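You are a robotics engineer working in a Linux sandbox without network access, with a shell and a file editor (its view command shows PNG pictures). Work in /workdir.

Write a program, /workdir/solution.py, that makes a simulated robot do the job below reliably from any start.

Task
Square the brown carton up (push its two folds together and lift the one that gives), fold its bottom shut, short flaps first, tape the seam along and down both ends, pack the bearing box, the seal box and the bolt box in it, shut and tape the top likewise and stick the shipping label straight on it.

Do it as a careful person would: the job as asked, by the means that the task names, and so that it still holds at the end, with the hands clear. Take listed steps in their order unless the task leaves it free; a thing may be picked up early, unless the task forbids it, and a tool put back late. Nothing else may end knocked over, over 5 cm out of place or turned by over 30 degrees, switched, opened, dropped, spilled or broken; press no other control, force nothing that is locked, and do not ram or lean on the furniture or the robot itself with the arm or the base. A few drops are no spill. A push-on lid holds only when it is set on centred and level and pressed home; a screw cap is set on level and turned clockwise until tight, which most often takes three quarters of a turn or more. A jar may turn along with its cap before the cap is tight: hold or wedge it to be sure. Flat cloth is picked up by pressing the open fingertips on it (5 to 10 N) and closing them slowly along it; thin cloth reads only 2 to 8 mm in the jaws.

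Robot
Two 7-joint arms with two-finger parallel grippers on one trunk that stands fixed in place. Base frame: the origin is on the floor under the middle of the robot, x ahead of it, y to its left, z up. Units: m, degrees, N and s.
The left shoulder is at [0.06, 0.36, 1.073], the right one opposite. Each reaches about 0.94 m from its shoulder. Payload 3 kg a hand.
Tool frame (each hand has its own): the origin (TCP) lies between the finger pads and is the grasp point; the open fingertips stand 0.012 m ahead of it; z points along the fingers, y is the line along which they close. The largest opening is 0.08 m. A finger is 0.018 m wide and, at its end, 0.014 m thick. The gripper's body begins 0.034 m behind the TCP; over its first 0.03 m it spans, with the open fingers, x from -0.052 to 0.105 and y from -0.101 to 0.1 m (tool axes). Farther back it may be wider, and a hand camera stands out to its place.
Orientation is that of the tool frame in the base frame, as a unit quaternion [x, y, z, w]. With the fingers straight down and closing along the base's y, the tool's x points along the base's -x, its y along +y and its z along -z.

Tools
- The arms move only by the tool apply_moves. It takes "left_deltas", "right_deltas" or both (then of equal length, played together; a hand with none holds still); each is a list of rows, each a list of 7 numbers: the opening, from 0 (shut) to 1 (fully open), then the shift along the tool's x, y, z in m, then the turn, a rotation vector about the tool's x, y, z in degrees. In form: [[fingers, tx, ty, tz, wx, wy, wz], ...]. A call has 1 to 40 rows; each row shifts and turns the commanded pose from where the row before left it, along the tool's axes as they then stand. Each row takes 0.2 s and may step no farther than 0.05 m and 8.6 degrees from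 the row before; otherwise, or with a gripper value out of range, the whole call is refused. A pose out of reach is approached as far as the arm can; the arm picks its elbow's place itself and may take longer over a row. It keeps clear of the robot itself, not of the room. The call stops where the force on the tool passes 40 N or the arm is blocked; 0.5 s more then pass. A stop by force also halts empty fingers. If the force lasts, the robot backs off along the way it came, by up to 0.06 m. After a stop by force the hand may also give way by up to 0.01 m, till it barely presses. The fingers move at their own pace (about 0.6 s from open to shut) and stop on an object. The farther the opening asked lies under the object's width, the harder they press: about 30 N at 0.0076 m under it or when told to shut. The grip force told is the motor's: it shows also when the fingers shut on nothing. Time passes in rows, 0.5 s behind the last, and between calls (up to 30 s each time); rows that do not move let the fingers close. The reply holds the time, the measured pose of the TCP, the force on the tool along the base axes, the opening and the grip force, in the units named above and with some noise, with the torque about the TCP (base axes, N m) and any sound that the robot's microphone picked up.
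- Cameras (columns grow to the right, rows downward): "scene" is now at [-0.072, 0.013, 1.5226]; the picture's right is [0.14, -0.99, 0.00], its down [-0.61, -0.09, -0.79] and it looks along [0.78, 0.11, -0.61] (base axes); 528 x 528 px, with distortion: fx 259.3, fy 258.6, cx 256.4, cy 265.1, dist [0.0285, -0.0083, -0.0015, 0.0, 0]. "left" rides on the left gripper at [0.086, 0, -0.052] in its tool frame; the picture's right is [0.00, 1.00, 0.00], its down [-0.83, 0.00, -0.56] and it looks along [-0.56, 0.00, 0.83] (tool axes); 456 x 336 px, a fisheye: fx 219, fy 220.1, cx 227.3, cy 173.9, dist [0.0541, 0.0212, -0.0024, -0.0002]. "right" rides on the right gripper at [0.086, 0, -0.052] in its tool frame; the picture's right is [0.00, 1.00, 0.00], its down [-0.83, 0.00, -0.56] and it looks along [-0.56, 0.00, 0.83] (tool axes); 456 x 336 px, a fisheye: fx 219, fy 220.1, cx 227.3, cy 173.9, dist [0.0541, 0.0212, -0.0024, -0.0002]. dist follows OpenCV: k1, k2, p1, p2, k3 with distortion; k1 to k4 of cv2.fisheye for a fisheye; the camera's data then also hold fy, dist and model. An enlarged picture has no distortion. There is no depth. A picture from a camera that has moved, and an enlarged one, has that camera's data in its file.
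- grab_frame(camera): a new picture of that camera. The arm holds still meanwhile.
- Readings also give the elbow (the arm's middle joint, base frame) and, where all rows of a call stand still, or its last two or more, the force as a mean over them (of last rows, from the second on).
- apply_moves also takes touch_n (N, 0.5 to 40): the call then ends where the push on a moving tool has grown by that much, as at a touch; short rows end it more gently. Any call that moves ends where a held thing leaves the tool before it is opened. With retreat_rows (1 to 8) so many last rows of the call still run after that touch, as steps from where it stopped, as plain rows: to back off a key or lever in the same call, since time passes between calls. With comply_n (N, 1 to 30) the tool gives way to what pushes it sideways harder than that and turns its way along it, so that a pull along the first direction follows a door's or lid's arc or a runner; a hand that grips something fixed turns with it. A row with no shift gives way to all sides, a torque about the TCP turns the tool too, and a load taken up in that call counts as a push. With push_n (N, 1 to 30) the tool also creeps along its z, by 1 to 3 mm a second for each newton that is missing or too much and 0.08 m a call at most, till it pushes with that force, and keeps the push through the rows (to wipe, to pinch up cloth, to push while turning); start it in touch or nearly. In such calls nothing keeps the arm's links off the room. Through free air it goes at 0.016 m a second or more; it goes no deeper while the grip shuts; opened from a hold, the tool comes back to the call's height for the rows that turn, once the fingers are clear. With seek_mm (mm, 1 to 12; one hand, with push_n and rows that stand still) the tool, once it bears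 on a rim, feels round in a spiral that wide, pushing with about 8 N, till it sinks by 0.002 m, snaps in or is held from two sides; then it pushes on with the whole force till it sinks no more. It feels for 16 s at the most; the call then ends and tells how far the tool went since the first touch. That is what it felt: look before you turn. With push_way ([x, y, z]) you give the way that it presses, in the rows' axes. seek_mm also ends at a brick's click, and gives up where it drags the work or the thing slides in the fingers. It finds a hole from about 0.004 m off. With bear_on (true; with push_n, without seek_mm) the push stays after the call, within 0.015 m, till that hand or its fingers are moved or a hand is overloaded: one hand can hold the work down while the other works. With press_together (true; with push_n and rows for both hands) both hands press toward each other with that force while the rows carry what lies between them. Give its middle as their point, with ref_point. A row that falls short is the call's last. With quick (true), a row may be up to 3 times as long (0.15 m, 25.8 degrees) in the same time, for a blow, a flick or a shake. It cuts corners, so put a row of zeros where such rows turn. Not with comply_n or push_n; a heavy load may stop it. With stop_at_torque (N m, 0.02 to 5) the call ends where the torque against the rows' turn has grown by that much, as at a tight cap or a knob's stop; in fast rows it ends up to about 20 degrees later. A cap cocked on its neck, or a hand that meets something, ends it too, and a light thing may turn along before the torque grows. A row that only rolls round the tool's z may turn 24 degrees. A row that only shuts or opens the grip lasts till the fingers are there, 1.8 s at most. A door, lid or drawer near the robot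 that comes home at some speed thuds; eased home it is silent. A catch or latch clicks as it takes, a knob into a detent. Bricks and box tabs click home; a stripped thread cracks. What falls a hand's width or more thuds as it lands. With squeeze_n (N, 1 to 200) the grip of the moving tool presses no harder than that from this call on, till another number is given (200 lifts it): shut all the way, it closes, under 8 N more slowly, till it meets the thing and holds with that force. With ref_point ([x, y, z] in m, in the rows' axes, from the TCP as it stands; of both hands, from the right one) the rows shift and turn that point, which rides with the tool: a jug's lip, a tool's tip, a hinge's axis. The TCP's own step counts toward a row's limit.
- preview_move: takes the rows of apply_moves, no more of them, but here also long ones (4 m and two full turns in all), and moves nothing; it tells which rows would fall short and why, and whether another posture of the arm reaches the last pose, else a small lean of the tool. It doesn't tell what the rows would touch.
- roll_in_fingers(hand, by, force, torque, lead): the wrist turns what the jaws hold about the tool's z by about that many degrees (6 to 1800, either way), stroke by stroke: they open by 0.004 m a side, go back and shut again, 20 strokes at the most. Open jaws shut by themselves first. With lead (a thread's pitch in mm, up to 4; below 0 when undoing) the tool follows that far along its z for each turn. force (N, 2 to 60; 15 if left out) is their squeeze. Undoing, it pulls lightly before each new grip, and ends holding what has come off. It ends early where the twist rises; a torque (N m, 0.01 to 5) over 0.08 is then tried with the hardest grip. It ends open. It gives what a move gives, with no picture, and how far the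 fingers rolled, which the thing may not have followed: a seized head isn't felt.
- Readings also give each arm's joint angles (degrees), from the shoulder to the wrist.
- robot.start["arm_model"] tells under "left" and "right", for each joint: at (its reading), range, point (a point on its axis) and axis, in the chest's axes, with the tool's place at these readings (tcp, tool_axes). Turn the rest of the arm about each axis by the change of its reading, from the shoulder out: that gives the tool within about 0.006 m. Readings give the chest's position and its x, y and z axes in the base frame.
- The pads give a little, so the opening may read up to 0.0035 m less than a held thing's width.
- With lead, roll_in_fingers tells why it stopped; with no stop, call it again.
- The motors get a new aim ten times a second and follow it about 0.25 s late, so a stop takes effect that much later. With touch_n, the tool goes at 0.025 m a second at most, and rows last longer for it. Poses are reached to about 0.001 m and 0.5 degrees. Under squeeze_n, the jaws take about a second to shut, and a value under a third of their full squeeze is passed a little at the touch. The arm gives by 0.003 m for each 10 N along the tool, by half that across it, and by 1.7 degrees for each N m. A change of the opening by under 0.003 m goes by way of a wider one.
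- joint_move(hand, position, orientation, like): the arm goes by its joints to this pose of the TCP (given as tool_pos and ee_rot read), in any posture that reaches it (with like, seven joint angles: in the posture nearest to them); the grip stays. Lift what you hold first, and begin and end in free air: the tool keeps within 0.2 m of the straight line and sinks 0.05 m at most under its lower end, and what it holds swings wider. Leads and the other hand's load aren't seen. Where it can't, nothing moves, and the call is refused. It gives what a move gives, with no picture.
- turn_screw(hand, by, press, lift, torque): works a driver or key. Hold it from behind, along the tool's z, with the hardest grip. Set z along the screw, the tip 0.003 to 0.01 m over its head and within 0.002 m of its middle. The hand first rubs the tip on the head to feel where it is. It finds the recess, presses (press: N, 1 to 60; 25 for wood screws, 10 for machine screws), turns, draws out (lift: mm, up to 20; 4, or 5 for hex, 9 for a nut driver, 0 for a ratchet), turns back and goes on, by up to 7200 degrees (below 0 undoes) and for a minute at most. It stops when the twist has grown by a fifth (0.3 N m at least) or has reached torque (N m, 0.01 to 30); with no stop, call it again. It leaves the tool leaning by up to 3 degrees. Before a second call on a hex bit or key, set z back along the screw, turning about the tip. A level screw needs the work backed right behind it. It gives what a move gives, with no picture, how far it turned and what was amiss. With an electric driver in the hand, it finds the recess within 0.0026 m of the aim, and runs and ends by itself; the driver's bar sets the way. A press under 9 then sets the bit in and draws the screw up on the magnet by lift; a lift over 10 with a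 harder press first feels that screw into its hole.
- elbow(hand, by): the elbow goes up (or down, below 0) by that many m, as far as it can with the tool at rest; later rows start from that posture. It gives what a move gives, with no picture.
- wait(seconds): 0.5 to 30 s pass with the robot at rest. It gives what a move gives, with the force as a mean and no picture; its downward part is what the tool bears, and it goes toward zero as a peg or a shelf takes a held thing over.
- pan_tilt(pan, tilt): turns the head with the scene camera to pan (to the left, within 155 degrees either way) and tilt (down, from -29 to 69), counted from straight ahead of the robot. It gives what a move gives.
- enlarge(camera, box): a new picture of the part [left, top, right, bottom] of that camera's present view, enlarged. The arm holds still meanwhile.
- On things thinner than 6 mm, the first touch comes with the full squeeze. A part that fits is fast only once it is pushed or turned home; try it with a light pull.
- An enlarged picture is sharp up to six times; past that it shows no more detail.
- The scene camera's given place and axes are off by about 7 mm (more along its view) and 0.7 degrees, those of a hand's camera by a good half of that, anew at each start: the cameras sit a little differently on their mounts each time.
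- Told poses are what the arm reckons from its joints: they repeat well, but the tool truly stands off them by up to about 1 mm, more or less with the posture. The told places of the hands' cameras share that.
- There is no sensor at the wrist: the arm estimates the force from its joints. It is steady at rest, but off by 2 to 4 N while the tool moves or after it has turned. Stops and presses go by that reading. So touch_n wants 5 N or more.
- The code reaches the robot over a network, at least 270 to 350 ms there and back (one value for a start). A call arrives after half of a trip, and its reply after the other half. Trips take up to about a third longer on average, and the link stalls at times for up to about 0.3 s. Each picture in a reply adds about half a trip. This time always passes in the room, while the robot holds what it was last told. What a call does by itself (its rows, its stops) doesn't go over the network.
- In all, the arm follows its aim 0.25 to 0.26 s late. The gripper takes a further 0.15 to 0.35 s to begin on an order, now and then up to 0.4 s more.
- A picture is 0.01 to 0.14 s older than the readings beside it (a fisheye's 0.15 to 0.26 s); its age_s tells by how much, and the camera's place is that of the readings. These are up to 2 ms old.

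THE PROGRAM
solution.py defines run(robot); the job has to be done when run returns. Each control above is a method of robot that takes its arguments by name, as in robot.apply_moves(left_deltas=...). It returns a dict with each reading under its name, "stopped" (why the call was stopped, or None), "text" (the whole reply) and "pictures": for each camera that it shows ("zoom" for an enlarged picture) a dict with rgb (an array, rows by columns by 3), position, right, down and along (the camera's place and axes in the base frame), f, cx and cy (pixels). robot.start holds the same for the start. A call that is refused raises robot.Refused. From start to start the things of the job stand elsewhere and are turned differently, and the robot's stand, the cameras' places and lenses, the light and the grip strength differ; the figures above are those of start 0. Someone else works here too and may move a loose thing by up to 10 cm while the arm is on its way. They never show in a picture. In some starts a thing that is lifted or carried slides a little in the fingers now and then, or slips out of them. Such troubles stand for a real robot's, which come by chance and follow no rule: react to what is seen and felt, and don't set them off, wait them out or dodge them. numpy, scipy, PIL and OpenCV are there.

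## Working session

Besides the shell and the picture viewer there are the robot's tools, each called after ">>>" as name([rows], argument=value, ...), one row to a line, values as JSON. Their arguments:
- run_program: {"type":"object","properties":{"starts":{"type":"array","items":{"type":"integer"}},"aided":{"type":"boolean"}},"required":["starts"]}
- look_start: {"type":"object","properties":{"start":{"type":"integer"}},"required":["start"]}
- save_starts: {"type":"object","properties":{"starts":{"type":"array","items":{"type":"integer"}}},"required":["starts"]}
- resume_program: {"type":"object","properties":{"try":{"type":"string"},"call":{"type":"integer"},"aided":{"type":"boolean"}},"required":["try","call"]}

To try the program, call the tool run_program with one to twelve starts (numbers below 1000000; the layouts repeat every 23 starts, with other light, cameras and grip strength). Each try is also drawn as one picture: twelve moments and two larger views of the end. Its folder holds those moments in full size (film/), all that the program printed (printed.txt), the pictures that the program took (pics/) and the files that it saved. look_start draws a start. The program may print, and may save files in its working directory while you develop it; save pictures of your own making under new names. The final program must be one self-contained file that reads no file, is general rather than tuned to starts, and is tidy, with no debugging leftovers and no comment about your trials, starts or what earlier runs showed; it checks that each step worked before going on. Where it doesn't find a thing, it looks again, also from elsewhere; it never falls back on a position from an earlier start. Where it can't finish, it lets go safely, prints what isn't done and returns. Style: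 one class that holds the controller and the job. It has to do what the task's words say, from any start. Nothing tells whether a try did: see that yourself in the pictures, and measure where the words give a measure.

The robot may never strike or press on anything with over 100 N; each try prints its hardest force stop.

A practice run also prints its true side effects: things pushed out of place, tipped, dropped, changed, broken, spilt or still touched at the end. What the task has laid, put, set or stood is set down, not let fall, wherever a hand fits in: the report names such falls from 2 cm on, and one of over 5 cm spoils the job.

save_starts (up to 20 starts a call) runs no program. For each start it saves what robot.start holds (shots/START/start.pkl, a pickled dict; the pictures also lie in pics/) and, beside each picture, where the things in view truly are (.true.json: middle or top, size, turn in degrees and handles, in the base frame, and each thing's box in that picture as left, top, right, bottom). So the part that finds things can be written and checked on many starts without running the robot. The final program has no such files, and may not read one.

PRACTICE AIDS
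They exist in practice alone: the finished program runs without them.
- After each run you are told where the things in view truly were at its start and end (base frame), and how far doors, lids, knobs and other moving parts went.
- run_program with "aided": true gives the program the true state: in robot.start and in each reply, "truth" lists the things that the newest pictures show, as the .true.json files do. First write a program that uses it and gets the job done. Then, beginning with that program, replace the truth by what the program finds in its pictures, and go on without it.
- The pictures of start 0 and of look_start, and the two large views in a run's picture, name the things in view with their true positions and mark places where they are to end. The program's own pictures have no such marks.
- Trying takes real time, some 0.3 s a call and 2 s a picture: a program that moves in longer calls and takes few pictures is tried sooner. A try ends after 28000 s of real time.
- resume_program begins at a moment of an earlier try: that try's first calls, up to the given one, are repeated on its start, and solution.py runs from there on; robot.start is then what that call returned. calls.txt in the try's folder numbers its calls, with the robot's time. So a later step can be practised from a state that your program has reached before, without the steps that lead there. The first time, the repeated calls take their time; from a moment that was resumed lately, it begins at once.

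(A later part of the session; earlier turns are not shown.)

```bash
cd /workdir; cat src/d_ctrl.py; cat src/a_head.py
```

```text
class CartonJob:
    """The controller of the two arms and their cameras, and the job that is done with them."""

    def __init__(self, robot):
        self.robot = robot
        self.state = robot.start
        self.models = robot.start["arm_model"]
        self.aim = {hand: self.measured(hand) for hand in HANDS}
        self.jaws = {hand: 1.0 for hand in HANDS}
        self.parked = set()
        self.heard = []
        self.carried = None
        self.mounts = {camera: np.zeros(6) for camera in CAMERAS}
        self.head = None
        self.greys = {}
        self.views = []
        self.sighted = False
        self.doubted = np.zeros(3)
        self.centre, self.bearing, self.shear = WORK_SPOT.copy(), 0.0, 2.0
        self.lying, self.rim, self.folds = True, RIM_BOTTOM_UP, np.zeros(4)
        self.gun_rest = self.gun_hold = None
        self.label = self.label_hold = None
        self.boxes = {}

    # ------------------------------------------------------------------------ motion

    def call(self, control, **arguments):
        """Use one of the robot's controls and keep its readings and the sounds that it heard."""
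        try:
            reply = getattr(self.robot, control)(**arguments)
        except self.robot.Refused as refusal:
            raise RuntimeError(f"{control} was refused: {refusal}") from refusal
        if "left_tool_pos" in reply:
            self.state = reply
        for line in reply["text"].splitlines():
            if line.startswith("heard:"):
                self.heard += [sound.strip() for sound in line[len("heard:"):].split(",")]
        return reply

    def measured(self, hand):
        return np.array(self.state[hand + "_tool_pos"]), Rotation.from_quat(self.state[hand + "_ee_rot"]).as_matrix()

    def opening(self, hand):
        return self.state[hand + "_opening"]

    def give(self, hand):
        """How far a hand is held off its aim by what it touches."""
        return self.measured(hand)[0] - self.aim[hand][0]

    def row_to(self, hand, pose):
        """The row that takes a hand's aim to a pose, rounded as the robot rounds it so that no error adds up."""
        point, axes = self.aim[hand]
        shift = np.round(axes.T @ (pose[0] - point), 4)
        turn = np.round(Rotation.from_matrix(axes.T @ pose[1]).as_rotvec(degrees=True), 1)
        self.aim[hand] = point + axes @ shift, axes @ Rotation.from_rotvec(turn, degrees=True).as_matrix()
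        return [self.jaws[hand], *shift.tolist(), *turn.tolist()]

    def move(self, left=None, right=None, step=0.04, turn=8.0, jaws=None, **options):
        """Lead one hand or both, in step with each other, through a pose or a list of poses."""
        ways = {hand: way if isinstance(way, list) else [way] for hand, way in zip(HANDS, (left, right)) if way}
        paths = {hand: [self.aim[hand]] for hand in ways}
        for goals in zip(*ways.values()):
            count = max(steps_between(paths[hand][-1], goal, step, turn) for hand, goal in zip(ways, goals))
            for hand, goal in zip(ways, goals):
                paths[hand] += interpolate(paths[hand][-1], goal, count)
        self.parked -= set(ways)
        if jaws is not None:
            self.jaws.update(dict.fromkeys(ways, jaws))
        for first in range(0, len(paths[next(iter(ways))]) - 1, 40):
            rows = {hand + "_deltas": [self.row_to(hand, pose) for pose in path[first + 1:first + 41]]
                    for hand, path in paths.items()}
            reply = self.call("apply_moves", **rows, **options)
            if reply["stopped"] or "out of reach" in reply["text"]:
                self.aim = {hand: self.measured(hand) for hand in HANDS}
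                if "touch_n" in options and "as much as was asked" in reply["text"]:
                    return
                raise RuntimeError(reply["stopped"] or "a pose was out of reach")

    def move_both(self, *pairs, **options):
        self.move([pair[0] for pair in pairs], [pair[1] for pair in pairs], **options)

    def grip(self, hand, jaws):
        self.jaws[hand] = jaws
        self.call("apply_moves", **{hand + "_deltas": [[jaws, 0, 0, 0, 0, 0, 0]]})
        return self.opening(hand)

    def swing_to(self, hand, pose, posture):
        """Take a hand through free air to a pose, by its joints and into a posture near the given one."""
        if posture is None:
            raise RuntimeError("a pose is out of reach")
        self.parked.discard(hand)
        reply = self.call("joint_move", hand=hand, position=pose[0].tolist(),
                          orientation=Rotation.from_matrix(pose[1]).as_quat().tolist(),
                          like=[float(angle) for angle in posture])
        if reply["stopped"]:
            self.aim = {hand: self.measured(hand) for hand in HANDS}
            raise RuntimeError(reply["stopped"])
        self.aim[hand] = pose

    def begin(self, step, left=None, right=None, height=0.19):
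        """Bring the hands high above the first poses of a step, in the postures that suit it, and glance at the carton."""
        hovers = {hand: lifted(pose, self.rim + height) for hand, pose in zip(HANDS, (left, right)) if pose}
        for hand, hover in hovers.items():
            aside = Y * (0.1 if hand == "left" else -0.1) * (len(hovers) - 1)
            self.swing_to(hand, shifted(hover, aside), POSTURES[step][HANDS.index(hand)])
        if len(hovers) == 2:
            self.move(**hovers)
        self.confirm("carton", "scene", self.carton_shape())

    def plan(self, hand, way, obstacles=()):
        """The posture in which to begin a way, and the joints' margin along it."""
        chest, axes = np.array(self.state["chest position"]), np.array(self.state["chest axes"])
        path = [(axes @ (point - chest), axes @ tool) for point, tool in densify(way)]
        solids = [(axes @ (middle - chest), axes @ sides, half) for middle, sides, half in obstacles]
        return best_posture(self.models[hand], path, np.array(self.state[hand + "_joint angles"]), solids)

    def stretch(self, hand, pose):
        """How far from its shoulder the wrist of an arm would be at a pose."""
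        shoulder = np.array(self.state["chest position"]) + self.models[hand]["point"][0]
        to_shoulder = shoulder - (pose[0] - pose[1][:, 2] * WRIST)
        along = to_shoulder @ pose[1][:, 2]
        return math.hypot(along, math.sqrt(to_shoulder @ to_shoulder - along ** 2) - 0.088)

    def in_reach(self, hand, pose):
        """A pose, drawn back toward the robot as far as the arm needs it."""
        poses = [shifted(pose, -X * back) for back in np.arange(0, 0.2, 0.01)]
        return next((pose for pose in poses if self.stretch(hand, pose) < FULL_STRETCH - 0.015), poses[-1])

    def park(self, *hands):
        """Raise the hands clear of the carton and take them to where their cameras overlook it."""
        hands = [hand for hand in hands or HANDS if hand not in self.parked]
        low = {hand: self.in_reach(hand, lifted(self.aim[hand], self.rim + 0.17)) for hand in hands
               if self.aim[hand][0][2] < self.rim + 0.16}
        if low:
            self.move(**low)
        for hand in hands:
            side, distance = (heading(120), 0.19) if hand == "left" else (heading(-72), 0.17)
            self.swing_to(hand, (at_height(WORK_SPOT + side * distance, self.rim + 0.25), leaning(side, 8)),
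                          POSTURES["park"][HANDS.index(hand)])
            self.sighted = False
        wide = {hand: self.aim[hand] for hand in hands if self.jaws[hand] < 1}
        if wide:
            self.move(**wide, jaws=1.0)
        self.parked.update(hands)

    def stand_aside(self):
        """Take the parked right hand out of the left arm's way."""
        self.move(right=shifted(self.aim["right"], vec(-0.15, -0.15, 0)))

    def withdraw(self, hands):
        """Set down what is carried, let go and take the hands clear."""
        carried, self.carried = self.carried, None
        with contextlib.suppress(RuntimeError):
            if carried and self.opening(carried[0]) > 0.01:
                carried[1]()
        for hand in set(hands) - self.parked:
            with contextlib.suppress(RuntimeError):
                self.grip(hand, min(1.0, self.opening(hand) / SPAN + 0.15))
                self.move(**{hand: shifted(self.aim[hand], (Z - self.aim[hand][1][:, 2]) * 0.02)}, step=0.01)
        with contextlib.suppress(RuntimeError):
            self.park(*hands)
        self.sighted = False

    def persist(self, name, done, action, hands=HANDS):
        """Repeat an action until its check passes, withdrawing after each setback."""
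        for attempts_left in range(ATTEMPTS, -1, -1):
            try:
                if done():
                    return
                if attempts_left:
                    action()
            except RuntimeError as setback:
                print(f"Setback in {name}: {setback}")
                self.withdraw(hands)
        raise RuntimeError(f"{name} has not worked")
"""Set up, tape, pack, shut and label a carton with a two-armed robot.

Lengths are in metres and angles in degrees, in the robot's base frame.  A pose is a pair of
a position and a matrix whose columns are the tool's axes.  The carton's `bearing` is the
direction across its seam: 0 when the seam runs from left to right, 90 when it runs ahead.
"""
import contextlib
import heapq
import itertools
import math
from functools import lru_cache, partial

import cv2
import numpy as np
from scipy.ndimage import binary_fill_holes
from scipy.spatial.transform import Rotation

X, Y, Z = np.eye(3)
HANDS = ("left", "right")
CAMERAS = (*HANDS, "scene")
ATTEMPTS = 7

# The bench: its height, how far left the arms and how near a box may go, and where the carton is worked on.
TABLE = 0.74
BENCH_DEPTH, BENCH_SPAN = (0.5, 1.02), (-0.6, 0.6)
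LEFT_LIMIT, NEAREST_PLACE = 0.50, 0.59
FULL_STRETCH = 0.712
WORK_SPOT = np.array([0.66, -0.06, 0.0])
PACKING_SPOT = np.array([0.648, -0.052, 0.0])
GUN_SPOT = np.array([0.72, -0.36, 0.0])
TAPING_BEARING, SLIDING_PITCH = 60.0, 12.0

# The carton, measured between its folds, and the height of its upper long flaps' hinges.
LENGTH, WIDTH, HEIGHT, FLAP, BOARD = 0.21, 0.15, 0.101, 0.075, 0.0036
SHORT_FLAP_DROP, SLOT = 0.004, 0.003
RIM_BOTTOM_UP, RIM_UPRIGHT = 0.9165, 0.8435
CREASE_TIME = 12.0

# What is packed, from the bottom of the pile up: length, width and height.
BOXES = {"bearing box": (0.056, 0.056, 0.024), "seal box": (0.052, 0.052, 0.020), "bolt box": (0.085, 0.045, 0.034)}
PILE_OFFSET, HOVER = 0.008, 0.95

# How the hand may stand on a box to drag it: the azimuth of its camera, and whether it leans toward it or away.
DRAGGING_STANCES = ((-35, -1), (-15, -1), (0, -1), (15, -1), (50, -1), (90, -1), (50, 1), (90, 1), (130, 1))

# The label and its feeder, in axes at the label's middle: x from its free end to the feeder's back.
LABEL_LENGTH, LABEL_WIDTH, LABEL_HEIGHT = 0.114, 0.076, 0.815
STRIP, PINCH_DEPTH, LABEL_OFFSET = LABEL_LENGTH / 3, 0.015, 0.035
FEEDER_OFFSET, FEEDER_SIZE = 0.026, (0.118, 0.120, 0.075)

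# The hand: fingertip ahead of the tool point, wrist behind it, half a finger's width, its thickness, the full opening.
TIP, WRIST, HALF_FINGER, PAD, SPAN = 0.012, 0.207, 0.009, 0.014, 0.08

# The forearm as balls: how far each lies back from the wrist's joint, and aside along that joint's axis.
FOREARM_BALLS, FOREARM_RADIUS = ((0, 0), (0, 0.045), (0, 0.09), (0.07, 0.07), (0.14, 0.05), (0.2, 0)), 0.056

# The tape gun, in axes at its grasp point: x to its nose, z up as it lies on the table.
ROLLER, ROLLER_RADIUS = np.array([0.175, -0.033, 0.0]), 0.012
HANDLE, HANDLE_SIZE = np.array([-0.0545, 0.0, 0.0]), np.array([0.127, 0.021, 0.028])
HUB, HUB_RADIUS, HANDLE_HEIGHT = np.array([0.07, 0.026, 0.023]), 0.0367, 0.769
GUN_IN_TOOL = Rotation.from_euler("y", 173, degrees=True).as_matrix()
FIRST_WALL_LEAN, LAST_WALL_LEAN = 57, -80

# Seeing: the mesh of a search, and the shares of an outline that make a good and a usable fit.
CELL, GOOD_FIT, FAIR_FIT = 0.003, 0.78, 0.6

# A lens without distortion, written as a fisheye: the series of the tangent.
PLAIN_LENS = (1 / 3, 2 / 15, 17 / 315, 62 / 2835)

# The carton's flaps: the near and the far long one, then the short ones.
LONG, SHORT = slice(0, 2), slice(2, 4)

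# Arm postures that keep the joints off their stops and the arms apart through each step.
POSTURES = {
    "park": ((10, 0, 10, 115, 0, 65, -45), (10, 15, 10, 95, 0, 70, -85)),
    "flat": ((8, 16, 13, 93, -4, 72, -67), (-5, 10, 15, 101, -3, 70, -78)),
    "tip": ((60, 7, -40, 118, 80, 35, -143), (91, 26, -93, 122, 91, 65, -151)),
    "short": ((13, 13, 3, 103, 45, 61, -6), (10, 10, -8, 105, 40, 68, -12)),
    "slide": (None, (10, 10, 15, 102, 0, 70, -100)),
    "long": ((-7, 28, 40, 81, -18, 77, -81), (81, 26, -87, 112, 60, 68, -94)),
    "turn": ((28, 50, -36, 64, 66, 100, -139), (62, -7, -51, 140, 77, 19, -118)),
    "spread": ((21, 26, 7, 97, 13, 51, -71), (10, 22, 10, 105, 4, 49, -70)),
}


# ---------------------------------------------------------------------------- geometry

def vec(*values):
    return np.array(values, float)


def unit(vector):
    return vector / np.linalg.norm(vector)


def sin(degrees):
    return math.sin(math.radians(degrees))


def cos(degrees):
    return math.cos(math.radians(degrees))


def heading(degrees):
    return vec(cos(degrees), sin(degrees), 0)


def rotation(axis, degrees):
    return Rotation.from_rotvec(unit(axis) * math.radians(degrees)).as_matrix()


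def wrap(degrees, period=360.0):
    return (degrees + period / 2) % period - period / 2


def at_height(point, height):
    return vec(point[0], point[1], height)


def shifted(pose, shift):
    return pose[0] + shift, pose[1]


def lifted(pose, height):
    return at_height(pose[0], height), pose[1]


def leaning(side, lean=0.0, up=Z):
    """Tool axes with the fingers against `up`, the camera toward `side` and the wrist leaning there."""
    z = -(side * sin(lean) + up * cos(lean))
    x = side * cos(lean) - up * sin(lean)
    return np.column_stack([x, np.cross(z, x), z])


def fingertips(point, axes, offset=0.0):
    """The pose that has the fingers' end faces on `point`, `offset` along tool x from their middle."""
    return point - axes @ vec(offset, 0, TIP), axes


def steps_between(start, goal, step, turn):
    angle = math.degrees(Rotation.from_matrix(start[1].T @ goal[1]).magnitude())
    return max(1, math.ceil(max(np.linalg.norm(goal[0] - start[0]) / step, angle / turn) - 1e-6))


def interpolate(start, goal, count):
    twist = Rotation.from_matrix(start[1].T @ goal[1]).as_rotvec()
    return [(start[0] + (goal[0] - start[0]) * k, start[1] @ Rotation.from_rotvec(twist * k).as_matrix())
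            for k in np.arange(1, count + 1) / count]


def densify(way, step=0.03, turn=8.0):
    path = way[:1]
    for start, goal in zip(way, way[1:]):
        path += interpolate(start, goal, steps_between(start, goal, step, turn))
    return path


def flap_axes(outward, fold, up=Z):
    """The direction from a flap's hinge to its edge, and its outer normal; it stands at fold 0."""
    return up * cos(fold) - outward * sin(fold), outward * cos(fold) + up * sin(fold)


def on_flap_edge(hinge, outward, fold, lean, press):
    """The fingers' end faces bearing down on a flap's edge, which pins the carton to the table."""
    along, normal = flap_axes(outward, fold)
    return fingertips(hinge + along * (FLAP - press) + normal * BOARD, leaning(outward, lean))


def on_flap_face(hinge, outward, fold, radius, axes, gap=0.0):
    """The shut fingertips against a flap's outer face, `radius` from its hinge."""
    along, normal = flap_axes(outward, fold)
    reach = HALF_FINGER * abs(axes[:, 0] @ normal) + PAD * abs(axes[:, 1] @ normal)
    return fingertips(hinge + along * radius + normal * (BOARD + gap + reach), axes)


def clamp(centre, across, half, pitch):
    """Both hands on opposite walls, `half` from the centre, the wrists pitched toward the robot."""
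    up = Z * cos(pitch) + np.cross(Z, across) * sin(pitch)
    return [fingertips(centre + side * half, leaning(side, 45, up), -HALF_FINGER) for side in (across, -across)]


def fold_pinch(middle, bearing, angle, press=None):
    """Both hands on the two outer folds of the carton while it is opened to `angle`.

    It rests on its lowest fold.  At first only the left fold is lifted, then the hands level out.
    """
    level = math.degrees(math.atan2(LENGTH * sin(angle), WIDTH + LENGTH * cos(angle)))
    roll = level * np.interp(angle, [12, 45], [0, 1])
    if press is None:
        press = np.interp(angle, [9, 25, 45], [0.012, 0.007, 0.003])
    side = heading(bearing + 90)
    left = (side * cos(angle - roll) + Z * sin(angle - roll)) * LENGTH
    right = (Z * sin(roll) - side * cos(roll)) * WIDTH
    lowest = at_height(middle - (left + right) / 2, TABLE + BOARD + np.interp(angle, [12, 45], [0, 0.004]))
    outside = unit(left - right) * (BOARD * sin(angle / 2) - 0.0005 - press)
    contact = vec(-HALF_FINGER, 0, np.interp(angle, [5, 30], [0.0045, 0]))
    poses = []
    for fold, axes in ((left + outside, leaning(side, np.interp(angle, [40, 110], [0, 25]))),
                       (right - outside, leaning(-side, np.interp(angle, [60, 110], [0, 10])))):
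        point = lowest + fold - axes @ contact
        poses.append((at_height(point, max(point[2], TABLE + TIP + 0.001)), axes))
    return poses


def block(centre, bearing, size):
    """An upright solid standing on the table: its middle, its axes and its half sizes."""
    return at_height(centre, TABLE + size[2] / 2), rotation(Z, bearing), np.array(size) / 2


def beam(start, end, radius):
    """A square solid round the line between two points."""
    along = unit(end - start)
    aside = unit(np.cross(along, Y))
    return ((start + end) / 2, np.column_stack([along, aside, np.cross(along, aside)]),
            vec(np.linalg.norm(end - start) / 2 + radius / 2, radius, radius))


def hand_blocks(pose, opening):
    """The solids of a hand: body, rear boss, camera, its bracket, the wrist and the fingers."""
    parts = [((0, 0, -0.067), (0.019, 0.1, 0.033)), ((-0.04, 0, -0.064), (0.012, 0.017, 0.018)),
             ((0.091, 0, -0.0675), (0.017, 0.012, 0.0165)), ((0.05, 0, -0.085), (0.03, 0.012, 0.012)),
             ((0, 0, -0.135), (0.044, 0.044, 0.03))]
    for side in (1, -1):
        parts += [((0, side * (opening + PAD) / 2, -0.004), (HALF_FINGER, PAD / 2, 0.016)),
                  ((0, side * (opening / 2 + 0.011), -0.027), (HALF_FINGER, 0.011, 0.007))]
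    return [(pose[0] + pose[1] @ middle, pose[1], np.array(half)) for middle, half in parts]


def swept(pose, opening, lifts):
    """The solids of a hand at several heights above a pose."""
    return [solid for lift in lifts for solid in hand_blocks(shifted(pose, Z * lift), opening)]


def clearance(solids, obstacles):
    """The least gap between two sets of solids, by separating axes; below zero where they overlap."""
    least = math.inf
    for (middle, axes, half), (other, other_axes, other_half) in itertools.product(solids, obstacles):
        if np.linalg.norm(other - middle) - np.linalg.norm(half) - np.linalg.norm(other_half) > min(least, 0.03):
            continue
        ways = np.vstack([axes.T, other_axes.T, np.cross(axes.T[:, None], other_axes.T).reshape(9, 3)])
        lengths = np.linalg.norm(ways, axis=1)
        ways = ways[lengths > 0.01] / lengths[lengths > 0.01, None]
        least = min(least, np.max(np.abs(ways @ (other - middle)) - np.abs(ways @ axes) @ half
                                  - np.abs(ways @ other_axes) @ other_half))
    return least


def shortest_route(start, onward, is_goal):
    """The cheapest chain of stops from a start to a goal; onward(*stop) lists the next ones with their costs."""
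    queue, reached = [(0.0, [start])], set()
    while queue:
        cost, route = heapq.heappop(queue)
        if route[-1] not in reached:
            reached.add(route[-1])
            if is_goal(*route[-1]):
                return route[1:]
            for extra, stop in onward(*route[-1]):
                heapq.heappush(queue, (cost + extra, [*route, stop]))
    return None
```

```bash
cd /workdir; cat src/c_vision.py
```

```text
# ---------------------------------------------------------------------------- shapes of the things

def carton_boards(corners, axis, upper, lower):
    """Each wall with its upper and lower flap, round four inner corners at half height; long walls first."""
    boards = []
    for index, (first, second) in enumerate(((0, 1), (2, 3), (1, 2), (3, 0))):
        span = corners[second] - corners[first]
        length, side = np.linalg.norm(span), unit(span)
        outward = np.cross(side, axis)
        middle, half = corners[first] + span / 2 + outward * BOARD / 2, HEIGHT / 2 - SHORT_FLAP_DROP * (index > 1)
        boards.append((middle, np.column_stack([axis, outward, side]), vec(half, BOARD / 2, (length - SLOT) / 2)))
        for up, folds in ((axis, upper), (-axis, lower)):
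            edge, normal = flap_axes(outward, folds[index], up)
            boards.append((middle + up * half + edge * FLAP / 2, np.column_stack([edge, normal, side]),
                           vec(FLAP / 2, BOARD / 2, length / 2 - SLOT)))
    return boards


def lying_shape(x, y, bearing, shear):
    """The carton on one long wall, opened to `shear`: 0 is flat and 90 is square."""
    side = heading(bearing + 90)
    rise = (Z * sin(shear) - side * cos(shear)) * WIDTH
    left, right = (at_height(vec(x, y, 0) + (side * sign * LENGTH - rise) / 2, TABLE + BOARD) for sign in (1, -1))
    return carton_boards([left, right, right + rise, left + rise], -heading(bearing), [0] * 4, [0] * 4)


def standing_shape(rim, x, y, bearing, shear, *folds):
    """The carton with its upper flaps at their folds; bottom up, it stands on its other flaps."""
    middle, along, across = vec(x, y, rim - HEIGHT / 2), heading(bearing + 90), heading(bearing + 90 - shear)
    corners = [middle + (along * a * LENGTH + across * b * WIDTH) / 2 for a, b in ((1, -1), (-1, -1), (-1, 1), (1, 1))]
    return carton_boards(corners, Z, folds, [0 if rim == RIM_BOTTOM_UP else 90] * 4)


def gun_shape(point, axes):
    """The blue parts of the tape gun: its handle, then its roll's hub as a star of bars."""
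    bar = HUB_RADIUS * vec(0.994, 0.198, 0.03)
    return [(point + axes @ HANDLE, axes, HANDLE_SIZE / 2),
            *[(point + axes @ HUB, axes @ rotation(Z, angle), bar) for angle in np.arange(0, 180, 22.5)]]


def label_shape(x, y, bearing, height=LABEL_HEIGHT):
    return [(vec(x, y, height), rotation(Z, bearing), vec(LABEL_LENGTH / 2, LABEL_WIDTH / 2, 0.0002))]


def hanging_shape(pinch, axes, droop):
    """The label held by its first strip, with the other two hanging down from it by `droop`."""
    fold, hanging = pinch + axes[:, 0] * (STRIP - PINCH_DEPTH), axes @ rotation(Y, droop)
    return [(fold - axes[:, 0] * STRIP / 2, axes, vec(STRIP / 2, LABEL_WIDTH / 2, 0.0002)),
            (fold + hanging[:, 0] * STRIP, hanging, vec(STRIP, LABEL_WIDTH / 2, 0.0002))]


def feeder_shape(x, y, bearing):
    return [block(vec(x, y, 0) + heading(bearing) * FEEDER_OFFSET, bearing, FEEDER_SIZE)]


# ---------------------------------------------------------------------------- pictures

def optics(picture, lens):
    """The place, the axes and the lens of the camera that took a picture."""
    return {"position": np.array(picture["position"]),
            "axes": np.column_stack([picture["right"], picture["down"], picture["along"]]),
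            "focal": vec(picture["f"], picture.get("fy", picture["f"])),
            "centre": vec(picture["cx"], picture["cy"]), "dist": lens}


def remounted(view, mount):
    """A view with its camera shifted (m) and turned (rad) by the errors of its mount."""
    return dict(view, position=view["position"] + view["axes"] @ mount[:3],
                axes=view["axes"] @ Rotation.from_rotvec(mount[3:]).as_matrix())


def hidden_by(solids, views):
    return [dict(view, screens=[*view["screens"], *solids]) for view in views]


def project(view, points):
    """Where points fall in a view's picture."""
    local = (points - view["position"]) @ view["axes"]
    radius = np.hypot(local[..., 0], local[..., 1]) + 1e-9
    angle = np.arctan2(radius, local[..., 2])
    bent = angle * np.polyval([*view["dist"][::-1], 1], np.minimum(angle, 1.6) ** 2)
    return local[..., :2] * (bent / radius)[..., None] * view["focal"] + view["centre"]


def sample(image, pixels):
    """An image's values at a list or a grid of places between its pixels."""
    values = cv2.remap(image, np.array(pixels, np.float32, ndmin=3), None, cv2.INTER_LINEAR)
    return values.reshape(pixels.shape[:-1] + image.shape[2:])


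def bench_grid(height, span=BENCH_SPAN):
    return np.stack(np.meshgrid(np.arange(*BENCH_DEPTH, CELL), np.arange(*span, CELL), height, indexing="ij"), -1)[:, :, 0]


def log_colours(rgb):
    return np.log(cv2.GaussianBlur(rgb, (0, 0), 0.7) + 4)


def on_bench(view, image):
    """The values that an image has where the view shows the bench, or what stands on it."""
    points = bench_grid(TABLE)[20:-25:3, 25:-25:3]
    return sample(image, project(view, points))[in_sight(view, points)]


def bench_grey(view):
    """The bench's colour, which tells the camera's colour cast: the commonest that is not warm like cardboard."""
    shades = on_bench(view, log_colours(view["rgb"]))
    warmth = shades[:, 0] - shades[:, 2]
    return np.median(shades[np.abs(warmth - np.percentile(warmth, 15)) < 0.08], axis=0)


def colour_layers(view, grey):
    """How much each pixel has of each thing's colour, from 0 to 1."""
    def ramp(values, low, high):
        return np.clip((values - low) / (high - low), 0, 1)

    def without_print(layer):
        return cv2.morphologyEx(layer, cv2.MORPH_CLOSE, np.ones((5, 5)))

    def filled(layer, gap):
        disc = cv2.getStructuringElement(cv2.MORPH_ELLIPSE, (gap, gap))
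        return np.float32(binary_fill_holes(cv2.morphologyEx(np.uint8(layer > 0.5), cv2.MORPH_CLOSE, disc)))

    red, green, blue = np.moveaxis(log_colours(view["rgb"]) - grey, 2, 0)
    pale = ramp(np.maximum(np.abs(red - green), np.abs(blue - green)), 0.25, 0.12)
    bench = pale * (np.abs(green - np.percentile([0, *on_bench(view, green)], 60) + 0.03) < 0.3)
    level = cv2.GaussianBlur(bench * green, (0, 0), 25) / (cv2.GaussianBlur(bench, (0, 0), 25) + 1e-4)
    white = ramp(green - level, 0.12, 0.28) * pale
    hues = (ramp(blue - red, 0.25, 0.55), ramp(green - np.maximum(red, blue), 0.15, 0.35),
            ramp(2 * (red - green) - (red - blue), 0.25, 0.55))
    board = ramp(red - blue, 0.22, 0.4)
    return {"carton": board, "not carton": 1 - board,
            "lying carton": filled(board, 11), "standing carton": filled(board, 41),
            "tape": ramp(red - blue, 0.7, 0.9), "tape gun": hues[0], "label": without_print(white),
            **{name: without_print(np.maximum(hue, 0.7 * white)) for name, hue in zip(BOXES, hues)}}


def first_hit(origin, points, solids):
    """Where the sight line to each point first meets a solid, as a share of the way to the point."""
    nearest = np.full(points.shape[:-1], np.inf)
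    for middle, axes, half in solids:
        start, way = (origin - middle) @ axes, (points - origin) @ axes + 1e-12
        low, high = (-half - start) / way, (half - start) / way
        enter, leave = np.minimum(low, high).max(axis=-1), np.maximum(low, high).min(axis=-1)
        nearest = np.where((enter < leave) & (enter > 0), np.minimum(nearest, enter), nearest)
    return nearest


def in_sight(view, points):
    seen = sample(view["field"], project(view, points)) > 0.99
    seen[seen] = first_hit(view["position"], points[seen], view["screens"]) > 1
    return seen


def edge_marks(solids, spacing):
    """Marks along the edges of solids: each mark's solid, its place in half sizes, and its edge's axis."""
    marks = []
    for index, (_, _, half) in enumerate(solids):
        for axis in range(3):
            count = int(2 * half[axis] / spacing)
            marks += [(index, (*corner[:axis], (2 * k + 1) / count - 1, *corner[axis:]), axis)
                      for corner in itertools.product((1, -1), repeat=2) for k in range(count)]
    return [np.array(column) for column in zip(*marks)]


def marked_points(solids, owners, places):
    middles, axes, halves = (np.array(column)[owners] for column in zip(*solids))
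    return middles + np.einsum("nij,nj->ni", axes, places * halves)


def outline(view, solids, marks):
    """The marks on the solids' outline in a view, their pixels, the outward normals there and the metres a pixel."""
    def covered(rays):
        return np.isfinite(first_hit(view["position"], rays, solids))

    owners, places, directions = marks
    points = marked_points(solids, owners, places)
    along = np.array([axes for _, axes, _ in solids])[owners, :, directions]
    aside = np.cross(along, points - view["position"]) * 0.001
    left, right = covered(points + aside), covered(points - aside)
    aside[left] *= -1
    clear_cut = covered(points - aside * 16) & ~covered(points + aside * 16)
    chosen = np.flatnonzero((left != right) & clear_cut & in_sight(view, points))
    points = points[chosen]
    pixels = project(view, points)
    tangents = project(view, points + along[chosen] * 0.001) - pixels
    normals = tangents[:, ::-1] * (1, -1) / (np.linalg.norm(tangents, axis=1, keepdims=True) + 1e-9)
    normals *= np.sign((normals * (project(view, points + aside[chosen]) - pixels)).sum(axis=1))[:, None]
    return chosen, pixels, normals, np.linalg.norm(points - view["position"], axis=1) / view["focal"][0]


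def find_edges(view, colour, pixels, normals, reach):
    """How far out along each normal a colour ends, in pixels, and whether it ends there at all."""
    offsets = np.arange(-reach - 3, reach + 3.1, 0.5)
    lines = [pixels[:, None] + normals[:, None] * offsets[:, None] + normals[:, None, ::-1] * (slide, -slide)
             for slide in (-1.5, 0, 1.5)]
    share, rgb = (np.mean([sample(view[layer], line) for line in lines], axis=0) for layer in (colour, "rgb"))
    drop, contrast = share[:, :-8] - share[:, 8:], np.linalg.norm(rgb[:, 3:-5] - rgb[:, 5:-3], axis=2)
    offsets = offsets[4:-4]
    best = np.argmax(drop * np.exp(-0.5 * (offsets / reach) ** 2), axis=1)
    contrast *= np.abs(offsets - offsets[best][:, None]) <= 2
    weights = np.maximum(contrast - 0.6 * contrast.max(axis=1, keepdims=True), 0) + 1e-9
    return weights @ offsets / weights.sum(axis=1), drop[np.arange(len(best)), best] > 0.35


def fit_outline(scene, colour, guess, spread, reaches=(0.016, 0.01, 0.006, 0.004, 0.003, 0.003), spacing=0.008):
    """Lay a shape's outline on the edges of a colour; scene(*values) gives the views and the shape.

    `spread` is how far each value may be off its guess.  Gives the values, and the share of the
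    outline that then lies on an edge.
    """
    guess, spread = np.array(guess, float), np.array(spread, float)
    marks, change, agreement = edge_marks(scene(*guess)[1], spacing), np.zeros(len(guess)), 0.0
    for reach in reaches:
        views, solids = scene(*guess + change * spread)
        nudged = [scene(*guess + (change + nudge) * spread) for nudge in np.eye(len(guess)) * 0.01]
        slopes, misses, total = [], [], 0
        for index, view in enumerate(views):
            chosen, pixels, normals, sizes = outline(view, solids, marks)
            if len(chosen):
                offsets, found = find_edges(view, colour, pixels, normals, max(2, round(reach / np.median(sizes))))
                moved = [project(others[index], marked_points(shape, marks[0][chosen], marks[1][chosen])) - pixels
                         for others, shape in nudged]
                slopes += list(np.einsum("knj,nj,n->nk", moved, normals, sizes)[found] / 0.01)
                misses += list((offsets * sizes)[found])
                total += len(chosen)
        if len(misses) < 10:
            return guess, 0.0
        slopes, misses, step = np.array(slopes), np.array(misses), np.zeros(len(guess))
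        for scale in np.geomspace(reach, max(reach / 5, 0.001), 8):
            weighted = slopes.T / (scale ** 2 + (misses - slopes @ step) ** 2)
            step = np.linalg.solve(weighted @ slopes + np.eye(len(guess)), weighted @ misses - change)
        change += step
        agreement = np.sum(np.abs(misses - slopes @ step) < 0.0025) / total
    return guess + change * spread, agreement


def search(views, colour, solids, heights, bearings, span=BENCH_SPAN):
    """The place and bearing at which a colour best fills the solids' footprint at all `heights`, and only that."""
    layers = []
    for view, height in itertools.product(views, heights):
        points = bench_grid(height, span)
        layers.append(np.where(in_sight(view, points), sample(view[colour], project(view, points)), np.nan))
    corners = np.array([[middle + axes @ (half * (a, b, 0)) for a, b in ((1, 1), (1, -1), (-1, -1), (-1, 1))]
                        for middle, axes, half in solids])
    size, best = int(np.linalg.norm(corners[..., :2], axis=2).max() / CELL) + 5, (-math.inf,)
    plan = np.pad(np.nan_to_num(np.fmin.reduce(layers), nan=0.25).astype(np.float32), size)
    for bearing in bearings:
        inside = np.zeros((2 * size + 1, 2 * size + 1), np.float32)
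        for polygon in corners @ rotation(Z, bearing).T:
            cv2.fillConvexPoly(inside, np.round(polygon[:, 1::-1] / CELL + size).astype(np.int32), 1)
        around = cv2.dilate(inside, np.ones((9, 9))) - inside
        scores = cv2.matchTemplate(plan, inside / inside.sum() - around / around.sum() * 0.7, cv2.TM_CCORR)
        row, column = np.unravel_index(scores.argmax(), scores.shape)
        best = max(best, (scores[row, column], BENCH_DEPTH[0] + row * CELL, span[0] + column * CELL, bearing))
    return best[1:]


# ---------------------------------------------------------------------------- making things out in views

def best_fit(fits):
    """The first of some fits that agrees well, else the best of them."""
    best = (None, -1.0)
    for fit in fits:
        best = max(best, fit, key=lambda pair: pair[1])
        if best[1] > GOOD_FIT:
            break
    return best


def search_lying(views, shear):
    """Roughly the x, y and bearing of the lying carton, if it is opened to `shear`."""
    top = TABLE + BOARD + WIDTH * sin(shear)
    width, heights = (LENGTH, (TABLE, (TABLE + top) / 2, top)) if shear > 45 else (LENGTH + WIDTH, (top,))
    return search(views, "lying carton", [block(0 * X, 0, (HEIGHT + 2 * FLAP, width, 0))], heights, range(-45, 46, 3))


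def make_out_lying(views, expected):
    """The lying carton's x, y, bearing and shear."""
    def fit(shear):
        return fit_outline(lambda *values: (views, lying_shape(*values)), "carton", (*search_lying(views, shear), shear),
                           (0.02, 0.02, 5, 10))

    return best_fit(fit(shear) for shear in (expected, 2, 85, 20, 65, 40, 110))


def make_out_standing(views, rim, expected):
    """The standing carton's x, y, bearing, shear and folds; a flap that makes no outline keeps its expected fold."""
    def fit(guess, **options):
        return fit_outline(lambda *values: (views, standing_shape(rim, *values)), "carton", guess,
                           (0.02, 0.02, 5, 2, 8, 8, 8, 8), **options)

    body = block(0 * X, 0, (WIDTH + BOARD, LENGTH + BOARD, 0))
    place = search(views, "standing carton", [body], np.linspace(TABLE, rim, 4), range(-44, 136, 4))
    values, agreement = fit((*place, 90, *expected))
    for flap in range(4, 8):
        if agreement < GOOD_FIT:
            trials = [fit([*values[:flap], fold, *values[flap + 1:]], reaches=(0.012, 0.004), spacing=0.016)
                      for fold in (-40, -20, 0, 25, 55, 90)]
            better = fit(max(trials, key=lambda trial: trial[1])[0], reaches=(0.006, 0.004, 0.003))
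            if better[1] > agreement + 0.04:
                values, agreement = better
    return values, agreement


def make_out_thing(views, colour, shape, height, bearings, span=BENCH_SPAN):
    """The x, y and bearing of a small thing whose top is at `height`; shape(x, y, bearing) gives its solids.

    Its lowest edges are left out, as in the shade they look like the bench.
    """
    place = search(views, colour, shape(0, 0, 0), [height], bearings, span)
    views = hidden_by([block(WORK_SPOT, 0, (2, 2, 0.014))], views)
    return fit_outline(lambda *values: (views, shape(*values)), colour, place, (0.01, 0.01, 8),
                       reaches=(0.008, 0.005, 0.004, 0.003), spacing=0.004)


def make_out_gun(views):
    return make_out_thing(views, "tape gun", lambda x, y, bearing: gun_shape(vec(x, y, HANDLE_HEIGHT), rotation(Z, bearing)),
                          HANDLE_HEIGHT + 0.018, range(-180, 180, 5), (BENCH_SPAN[0], 0.05))


def make_out_label(views):
    return make_out_thing(views, "label", label_shape, LABEL_HEIGHT, range(-75, 76, 5), (0.1, BENCH_SPAN[1]))


def make_out_box(views, name):
    size = BOXES[name]
    return make_out_thing(views, name, lambda x, y, bearing: [block(vec(x, y, 0), bearing, size)], TABLE + size[2],
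                          range(0, 180, 6), (-0.15, BENCH_SPAN[1]))
```

```bash
cd /workdir; cat src/z_dev.py | cut -c1-220; cat dev/vis.py | cut -c1-200; cat sub.py; ls; ls tries | tail -12
```

```text
# ============================================================================ development only
import pickle, base64, time, os, sys
np.set_printoptions(precision=4, suppress=True, linewidth=170)
_LOG = []
def log(*a):
    _LOG.append(' '.join(str(x) for x in a))
    with open('log.txt', 'a') as f: f.write(_LOG[-1] + '\n')
SKIP = ('robot', 'state', 'models', 'dry', 'before', 'truth', 'fresh', 'views', 'last', 'carried', 'nset')
class Dev(CartonJob):
    def __init__(s, robot):
        super().__init__(robot); s.dry = hasattr(type(robot), 'report'); s.truth = {}; s.fresh = {}; s.npic = 0; s.take(robot.start)
    def take(s, r):
        tr = r.get('truth')
        if tr:
            for t in (tr['things'] if isinstance(tr, dict) else tr): s.truth[t['name']] = t; s.fresh[t['name']] = t
    def call(s, control, **kw):
        r = super().call(control, **kw); s.take(r)
        extra = [l for l in r['text'].split('\n') if l and not l.startswith(('t:', 'left_', 'right_', 'chest', 'head ', 'stops so far', 'left joints', 'right joints'))]
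        if control in ('apply_moves', 'joint_move', 'elbow') and extra: log('      TEXT', extra)
        return r
    def where(s):
        import sys
        f = sys._getframe(2)
        while f.f_code.co_name in ('move', 'where2', 'move_both', 'begin', 'swing_to', 'grip', 'roll_tape'): f = f.f_back
        return f'{f.f_code.co_name[:14]}:{f.f_lineno}'
    def where2(s): return s.where()
    def line(s, hands):
        tag = s.where()
        if s.dry:
            t = s.robot.st; hh = clearance(*[hand_blocks(s.aim[h], s.jaws[h] * SPAN) for h in HANDS]); bad = min(t['lm'], t['rm']) < 20 or t['gap'] < .015 or min(t['lq4'], t['rq4']) < 48 or t['err'] > .001 or t['ely'] > 
            o = s.robot.report(f'{tag:20s}'); return log(o, f'hh {hh*1000:.0f}') if bad or os.environ.get("ALL") else None
        L = s.state
        log(f'  {tag:20s} t{L["t"]:.0f}', *[f"| {h[0]} {np.round(np.array(L[h+'_tool_pos'])*1000).astype(int)} e{np.round(s.give(h)*1000,1)} F{np.round(L[h+'_force']).astype(int)} o{L[h+'_opening']*1000:.0f}" for h in ha
    def flaps(s):
        g = lambda n: s.truth.get('brown carton ' + n, {}).get('now')
        k = 'bottom' if s.rim > 0.9 else 'top'
        return f"w{g('left wall')} {[g(f'{w} {k} flap') for w in ('front', 'back', 'left', 'right')]}".replace(' ', '')
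    def move(s, left=None, right=None, **kw):
        s.before = dict(s.aim)
        if left and right or (left or right) and not s.parked:
            ways = {h: [s.aim[h]] + (w if isinstance(w, list) else [w]) if w else None for h, w in zip(HANDS, (left, right))}
            n = max(len(w) for w in ways.values() if w); ways = {h: w or [s.aim[h]] * n for h, w in ways.items()}
            hh = min(clearance(hand_blocks(a, s.jaws['left'] * SPAN), hand_blocks(b, s.jaws['right'] * SPAN)) for i in range(n - 1) for a, b in zip(*[interpolate(ways[h][i], ways[h][i + 1], 4) for h in HANDS])) if s.dry 
            if hh < 0.025: log(f'      HANDS {s.where2()} {hh*1000:.0f}')
        try: super().move(left, right, **kw)
        finally: s.line([h for h, w in zip(HANDS, (left, right)) if w])
    def grip(s, hand, jaws, **kw):
        o = super().grip(hand, jaws, **kw); s.line([hand]); return o
    def swing_to(s, hand, pose, posture):
        super().swing_to(hand, pose, posture)
        if s.dry: s.robot.reset()
        elif s.where()[:4] != 'park': log(f'  {s.where():20s} jm {hand}', np.round(s.state[hand + '_joint angles']).astype(int))
    def plan(s, hand, way, *a):
        t = time.time(); q, m = super().plan(hand, way, *a); len(way) > 1 and log('    plan', hand, None if q is None else np.round(q).astype(int), f'margin {m:.0f} cpu {time.time()-t:.1f}'); return q, m
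    def T(s, name): return s.truth.get(name, {})
    def view(s, camera, *a):
        v = super().view(camera, *a); s.last = getattr(s, 'last', [])[-7:] + [dict({k: v[k] for k in ('position', 'axes', 'focal', 'centre', 'dist', 'screens')}, rgb=v['rgb'].astype(np.uint8), camera=camera, grey=s.greys
    def keep(s, tag, n, **more):
        if SAVE: pickle.dump(dict(views=s.last[-n:], truth=dict(s.truth), state={k: v for k, v in s.state.items() if k not in ('pictures', 'truth')}, job={k: getattr(s, k) for k in ('centre', 'bearing', 'rim', 'shear', '
        s.npic += 1; return s.npic - 1
    def true_values(s, name):
        T = s.truth; yaw = lambda a: math.degrees(math.atan2(a[1], a[0]))
        if not T or name == 'held label': return None
        if name == 'carton':
            H = [(w, e, vec(*t['pivot']), vec(*t['axis'])) for w in ('front', 'back') for e in ('top', 'bottom') for t in [s.fresh.get(f'brown carton {w} {e} flap')] if t]
            if not H: return None
            sh = s.T('brown carton left wall').get('now', np.nan)
            if s.lying:
                b = np.mean([wrap(yaw(a) - 90, 180) for *_, a in H]); c = np.mean([p + heading(b) * (.0505 if e == 'bottom' else -.0505) + heading(b + 90) * WIDTH * cos(sh) * (.5 if w == 'back' else -.5) for w, e, p, a i
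            b = np.mean([wrap(yaw(a) - 135, 180) + 45 for *_, a in H]); d = heading(b) * (WIDTH + BOARD) / 2; out = []
            for w, e, p, a in H: g = np.sign(d @ (s.seen - p)); out.append(p + d * g); flip = (g > 0) != (w == 'front')
            c = np.mean(out, 0); f = [s.T(f'brown carton {w} {"bottom" if s.rim > .9 else "top"} flap').get('now', np.nan) for w in ('front', 'back', 'left', 'right')]
            if flip: f[:2] = f[1], f[0]
            return vec(c[0], c[1], b, 90, *f)
        t = s.T({'tape gun': 'blue tape gun', 'label': 'shipping label'}.get(name, name))
        if not t: return None
        if name == 'tape gun': return vec(*(vec(*t['handles'][0]) + heading(t['yaw']) * .06)[:2], t['yaw'])
        return vec(*t['centre'][:2], t['yaw'] + 90 * (name == 'label'))
    def find(s, name, hands, make_out):
        def spy(views):
            t0 = time.process_time(); v, a = make_out(views); s.seen = vec(v[0], v[1], 0); t = s.true_values(name); k = vec(1e3, 1e3, 1, *[1] * (len(v) - 3)); e = None
            if t is not None:
                e = (v[:len(t)] - t) * k[:len(t)]
                if name in BOXES: e[2] = wrap(e[2], 90)
            bad = a < .72 or e is not None and (np.abs(e[:3]).max() > 4.5 or len(e) > 4 and np.nanmax(np.abs(e[4:]) * (np.abs(t[4:]) < 50)) > 8)
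            log(f'    SEE{"!" if bad else ""} {s.keep(name, len(views), values=v)} {name} {np.round(v * k).astype(int)} a{a:.2f} err', None if e is None else np.round(e), f'cpu {time.process_time() - t0:.1f}'); s.fresh =
            return v, a
        s.fresh = {}; return super().find(name, hands, spy)
    def confirm(s, name, camera, solids):
        n = len(FITS)
        try: super().confirm(name, camera, solids)
        finally:
            if len(FITS) > n: v, a = FITS[-1]; log(f'    CONF{"!" if a < .6 or np.linalg.norm(v) > .005 else ""} {s.keep("conf" + name, 1, solids=solids)} {name} {np.round(v * 1e3)} a{a:.2f}')
    def calibrate(s):
        try: super().calibrate()
        finally: log(f'    CAL a{FITS[-1][1]:.2f}', *[np.round(m * vec(1e3, 1e3, 1e3, 57.3, 57.3, 57.3), 1) for m in s.mounts.values()])
    def gun_in_hand(s):
        try: return super().gun_in_hand()
        finally:
            v, a = FITS[-1]; g = s.T('blue tape gun'); p, R = s.measured('right')
            log(f'    HANDLE {s.keep("held", 1, values=v)}', np.round(v * vec(1e3, 1e3, 1), 1), f'a{a:.2f}', *([np.round(R.T @ (q - p) * 1e3, 1) for q in (g['handles'][0], g['centre'])] if g else []))
    def gun_true(s):
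        g = s.T('blue tape gun'); p, R = s.measured('right'); return [np.round(R.T @ (q - p) * 1e3).astype(int) for q in (g['handles'][0], g['centre'])] if g else []
    def coverage(s, colour, points):
        c = super().coverage(colour, points); log(f'    COVER {colour} {c:.3f}'); return c
    def is_labelled(s):
        r = super().is_labelled(); L = s.T('shipping label'); log('    LABEL', r, FITS[-1], L.get('centre'), L.get('yaw'), L.get('tilt'), s.label_spot()); return r
    def roll_tape(s, *st):
        h = super().roll_tape(*st); h and log('    HEARD', len(h), set(h), *s.gun_true()); return h
    def withdraw(s, hands):
        log('SETBACK', repr(sys.exc_info()[1]), {h: np.round(s.state[h + '_joint angles']).astype(int).tolist() for h in HANDS}); s.nset += 1
        if s.nset > MAXSET or s.dry: raise KeyboardInterrupt
        super().withdraw(hands)
FITS = []; _fit = fit_outline
def fit_outline(*a, **k): FITS.append(_fit(*a, **k)); return FITS[-1]
def run(robot):
    job = Dev(robot); job.nset = 0
    if STATE: job.__dict__.update({k: v for k, v in pickle.loads(base64.b64decode(STATE)).items() if k not in SKIP})
    job.sighted = False; save = lambda i: pickle.dump({k: v for k, v in job.__dict__.items() if k not in SKIP}, open(f'state_{i}_{job.state["t"]}.pkl', 'wb'))
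    for i, step in enumerate(job.steps()):
        if i < FIRST or i > LAST: continue
        log(f'== {i} {step[0]} t={job.state["t"]}'); save(i)
        try: EXPERIMENT[i](job) if i in EXPERIMENT else job.persist(*step)
        except (RuntimeError, KeyboardInterrupt) as e: log('FAILED', repr(e)); return
    log(f'== {min(i, LAST) + 1} end t={job.state["t"]}'); save(min(i, LAST) + 1)
EXPERIMENT = {}; MAXSET = 6
"""vision test bench on saved see_*.pkl"""
import glob,pickle,time,sys
exec(''.join(open(f).read() for f in sorted(glob.glob('/workdir/src/[a-c]_*.py'))))
np.set_printoptions(precision=4,suppress=True,linewidth=170)
def load(d,tag=''): return [dict(pickle.load(open(f,'rb')),file=f.split('/')[-1][4:-4]) for f in sorted(glob.glob(f'/workdir/runs/{d}/see_*{tag}*.pkl'))]
def pose(D,h): return np.array(D['state'][h+'_tool_pos']),Rotation.from_quat(D['state'][h+'_ee_rot']).as_matrix()
def draw(view,solids,colour=None,k=2,reach=3,spacing=0.008):
    im=cv2.resize(np.clip(view['rgb']*1.3,0,255).astype(np.uint8),None,fx=k,fy=k,interpolation=cv2.INTER_CUBIC)
    ch,px,n,sz=outline(view,solids,edge_marks(solids,spacing))
    off,ok=find_edges(view,colour,px,n,reach) if colour and len(px) else (np.zeros(len(px)),np.ones(len(px),bool))
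    for p,q,o,g in zip(px,n,off,ok):
        a=((p+.5)*k-.5); cv2.circle(im,tuple((a*16).astype(int)),16,(0,255,0) if g and abs(o)<1.5 else (255,255,0) if g else (255,0,0),-1,cv2.LINE_AA,4)
    return im
def show(ims,cols,f='/tmp/m.png'):
    ims=ims+[ims[0]*0]*(-len(ims)%cols); cv2.imwrite(f,np.vstack([np.hstack(ims[i:i+cols]) for i in range(0,len(ims),cols)])[...,::-1])
def mkview(D,h,grey=None,mount=np.zeros(6)):
    P=D['pics'][h]; v=dict(position=P['position'],axes=np.column_stack([P['right'],P['down'],P['along']]),focal=vec(P['f'],P['fy']),centre=vec(P['cx'],P['cy']),dist=P['dist'],rgb=P['rgb'].astype(np.fl
    v=remounted(v,mount); rows,cols=np.indices(P['rgb'].shape[:2]); a,d=cols-P['cx'],rows-P['cy']
    v['field']=((np.hypot(a,d)<245)&(d<158-.0012*a*a)).astype(np.float32)
    v['screens']=[(m,a,hf+0.003) for k in HANDS for m,a,hf in hand_blocks(pose(D,k),D['state'][k+'_opening'])[(5 if k==h else 0):]]
    return v if grey is None else dict(v,**colour_layers(v,grey))
def true_lying(T):
    H=[(w,e,vec(*t['pivot']),vec(*t['axis'])) for w in('front','back') for e in('top','bottom') for t in [T.get(f'brown carton {w} {e} flap')] if t]
    sh=T['brown carton left wall']['now'] if 'brown carton left wall' in T else 180-T.get('brown carton back wall',{'now':178})['now']
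    b=float(np.mean([wrap(math.degrees(math.atan2(a[1],a[0]))-90,180) for *_,a in H]))
    c=np.mean([p+heading(b)*(.0505 if e=='bottom' else -.0505)+heading(b+90)*WIDTH*cos(sh)*(.5 if w=='back' else -.5) for w,e,p,a in H],0); return vec(c[0],c[1],b,sh)
def true_stand(D):
    T=D['truth']; G=lambda ws:[(w,vec(*t['pivot']),vec(*t['axis'])) for w in ws for e in('top','bottom') for t in [T.get(f'brown carton {w} {e} flap')] if t]
    H=G(('front','back'))
    if not H: return None
    b=float(np.mean([wrap(math.degrees(math.atan2(a[1],a[0]))-135,180)+45 for *_,a in H])); d=heading(b)*(WIDTH+BOARD)/2; out=[]
    for w,p,a in H: g=np.sign(d@(D['job']['centre']-p)); out.append(p+d*g); flip=(g>0)!=(w=='front')
    c=np.mean(out,0); k='bottom' if D['job']['rim']>.9 else 'top'; f=[T.get(f'brown carton {w} {k} flap',{}).get('now',np.nan) for w in('front','back','left','right')]
    if flip: f[:2]=f[1],f[0]
    return vec(c[0],c[1],b,90,*f)
def rem(v,m): return remounted(v,m[:6])
RUNS={0:['058_start0'],1:['058_start1'],2:['058_start2'],3:['058_start3'],9:['056_start9','057_start9']}

_C={}
def cal(st):
    if st not in _C:
        M=pickle.load(open('/tmp/mounts.pkl','rb')); F=load(f'060_start{st}')[0]; _C[st]={h:(bench_grey(mkview(F,h)),M[st,6][i]) for i,h in enumerate(HANDS)}
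    return _C[st]
def views(st,D): return [mkview(D,h,*cal(st)[h]) for h in D['pics'] if h!='scene']
def V2(D):
    out=[]
    for v in D['views']:
        v=dict(v,rgb=np.float32(v['rgb'])); r,c=np.indices(v['rgb'].shape[:2]); a,d=c-v['centre'][0],r-v['centre'][1]
        v['field']=np.float32((np.hypot(a,d)<245)&(d<158-.0012*a*a)) if v['camera']!='scene' else np.ones(r.shape,np.float32)
        out.append(dict(v,**colour_layers(v,v['grey'])))
    return out
def get(d,n): return pickle.load(open(glob.glob(f'/workdir/runs/{d}/see_{n:03d}_*')[0],'rb'))
def sub(f,a,b,n=1):
    t=open('/workdir/src/'+f).read(); assert t.count(a)>=1,(f,a); open('/workdir/src/'+f,'w').write(t.replace(a,b) if n==0 else t.replace(a,b,n))
def between(f,a,b,new):
    """replace from a up to (not including) b; b=None: to the end"""
    t=open('/workdir/src/'+f).read(); i=t.index(a); j=len(t) if b is None else t.index(b,i+1); open('/workdir/src/'+f,'w').write(t[:i]+new+t[j:])
__pycache__
build.py
dev
dry.sh
dryrun.sh
exp
last.sh
lg.sh
mk.sh
mont.py
pics
res.sh
runs
shots
solution.py
src
src_ctx8
start0
sub.py
summ.py
tp.shls: cannot access 'tries': No such file or directory
```

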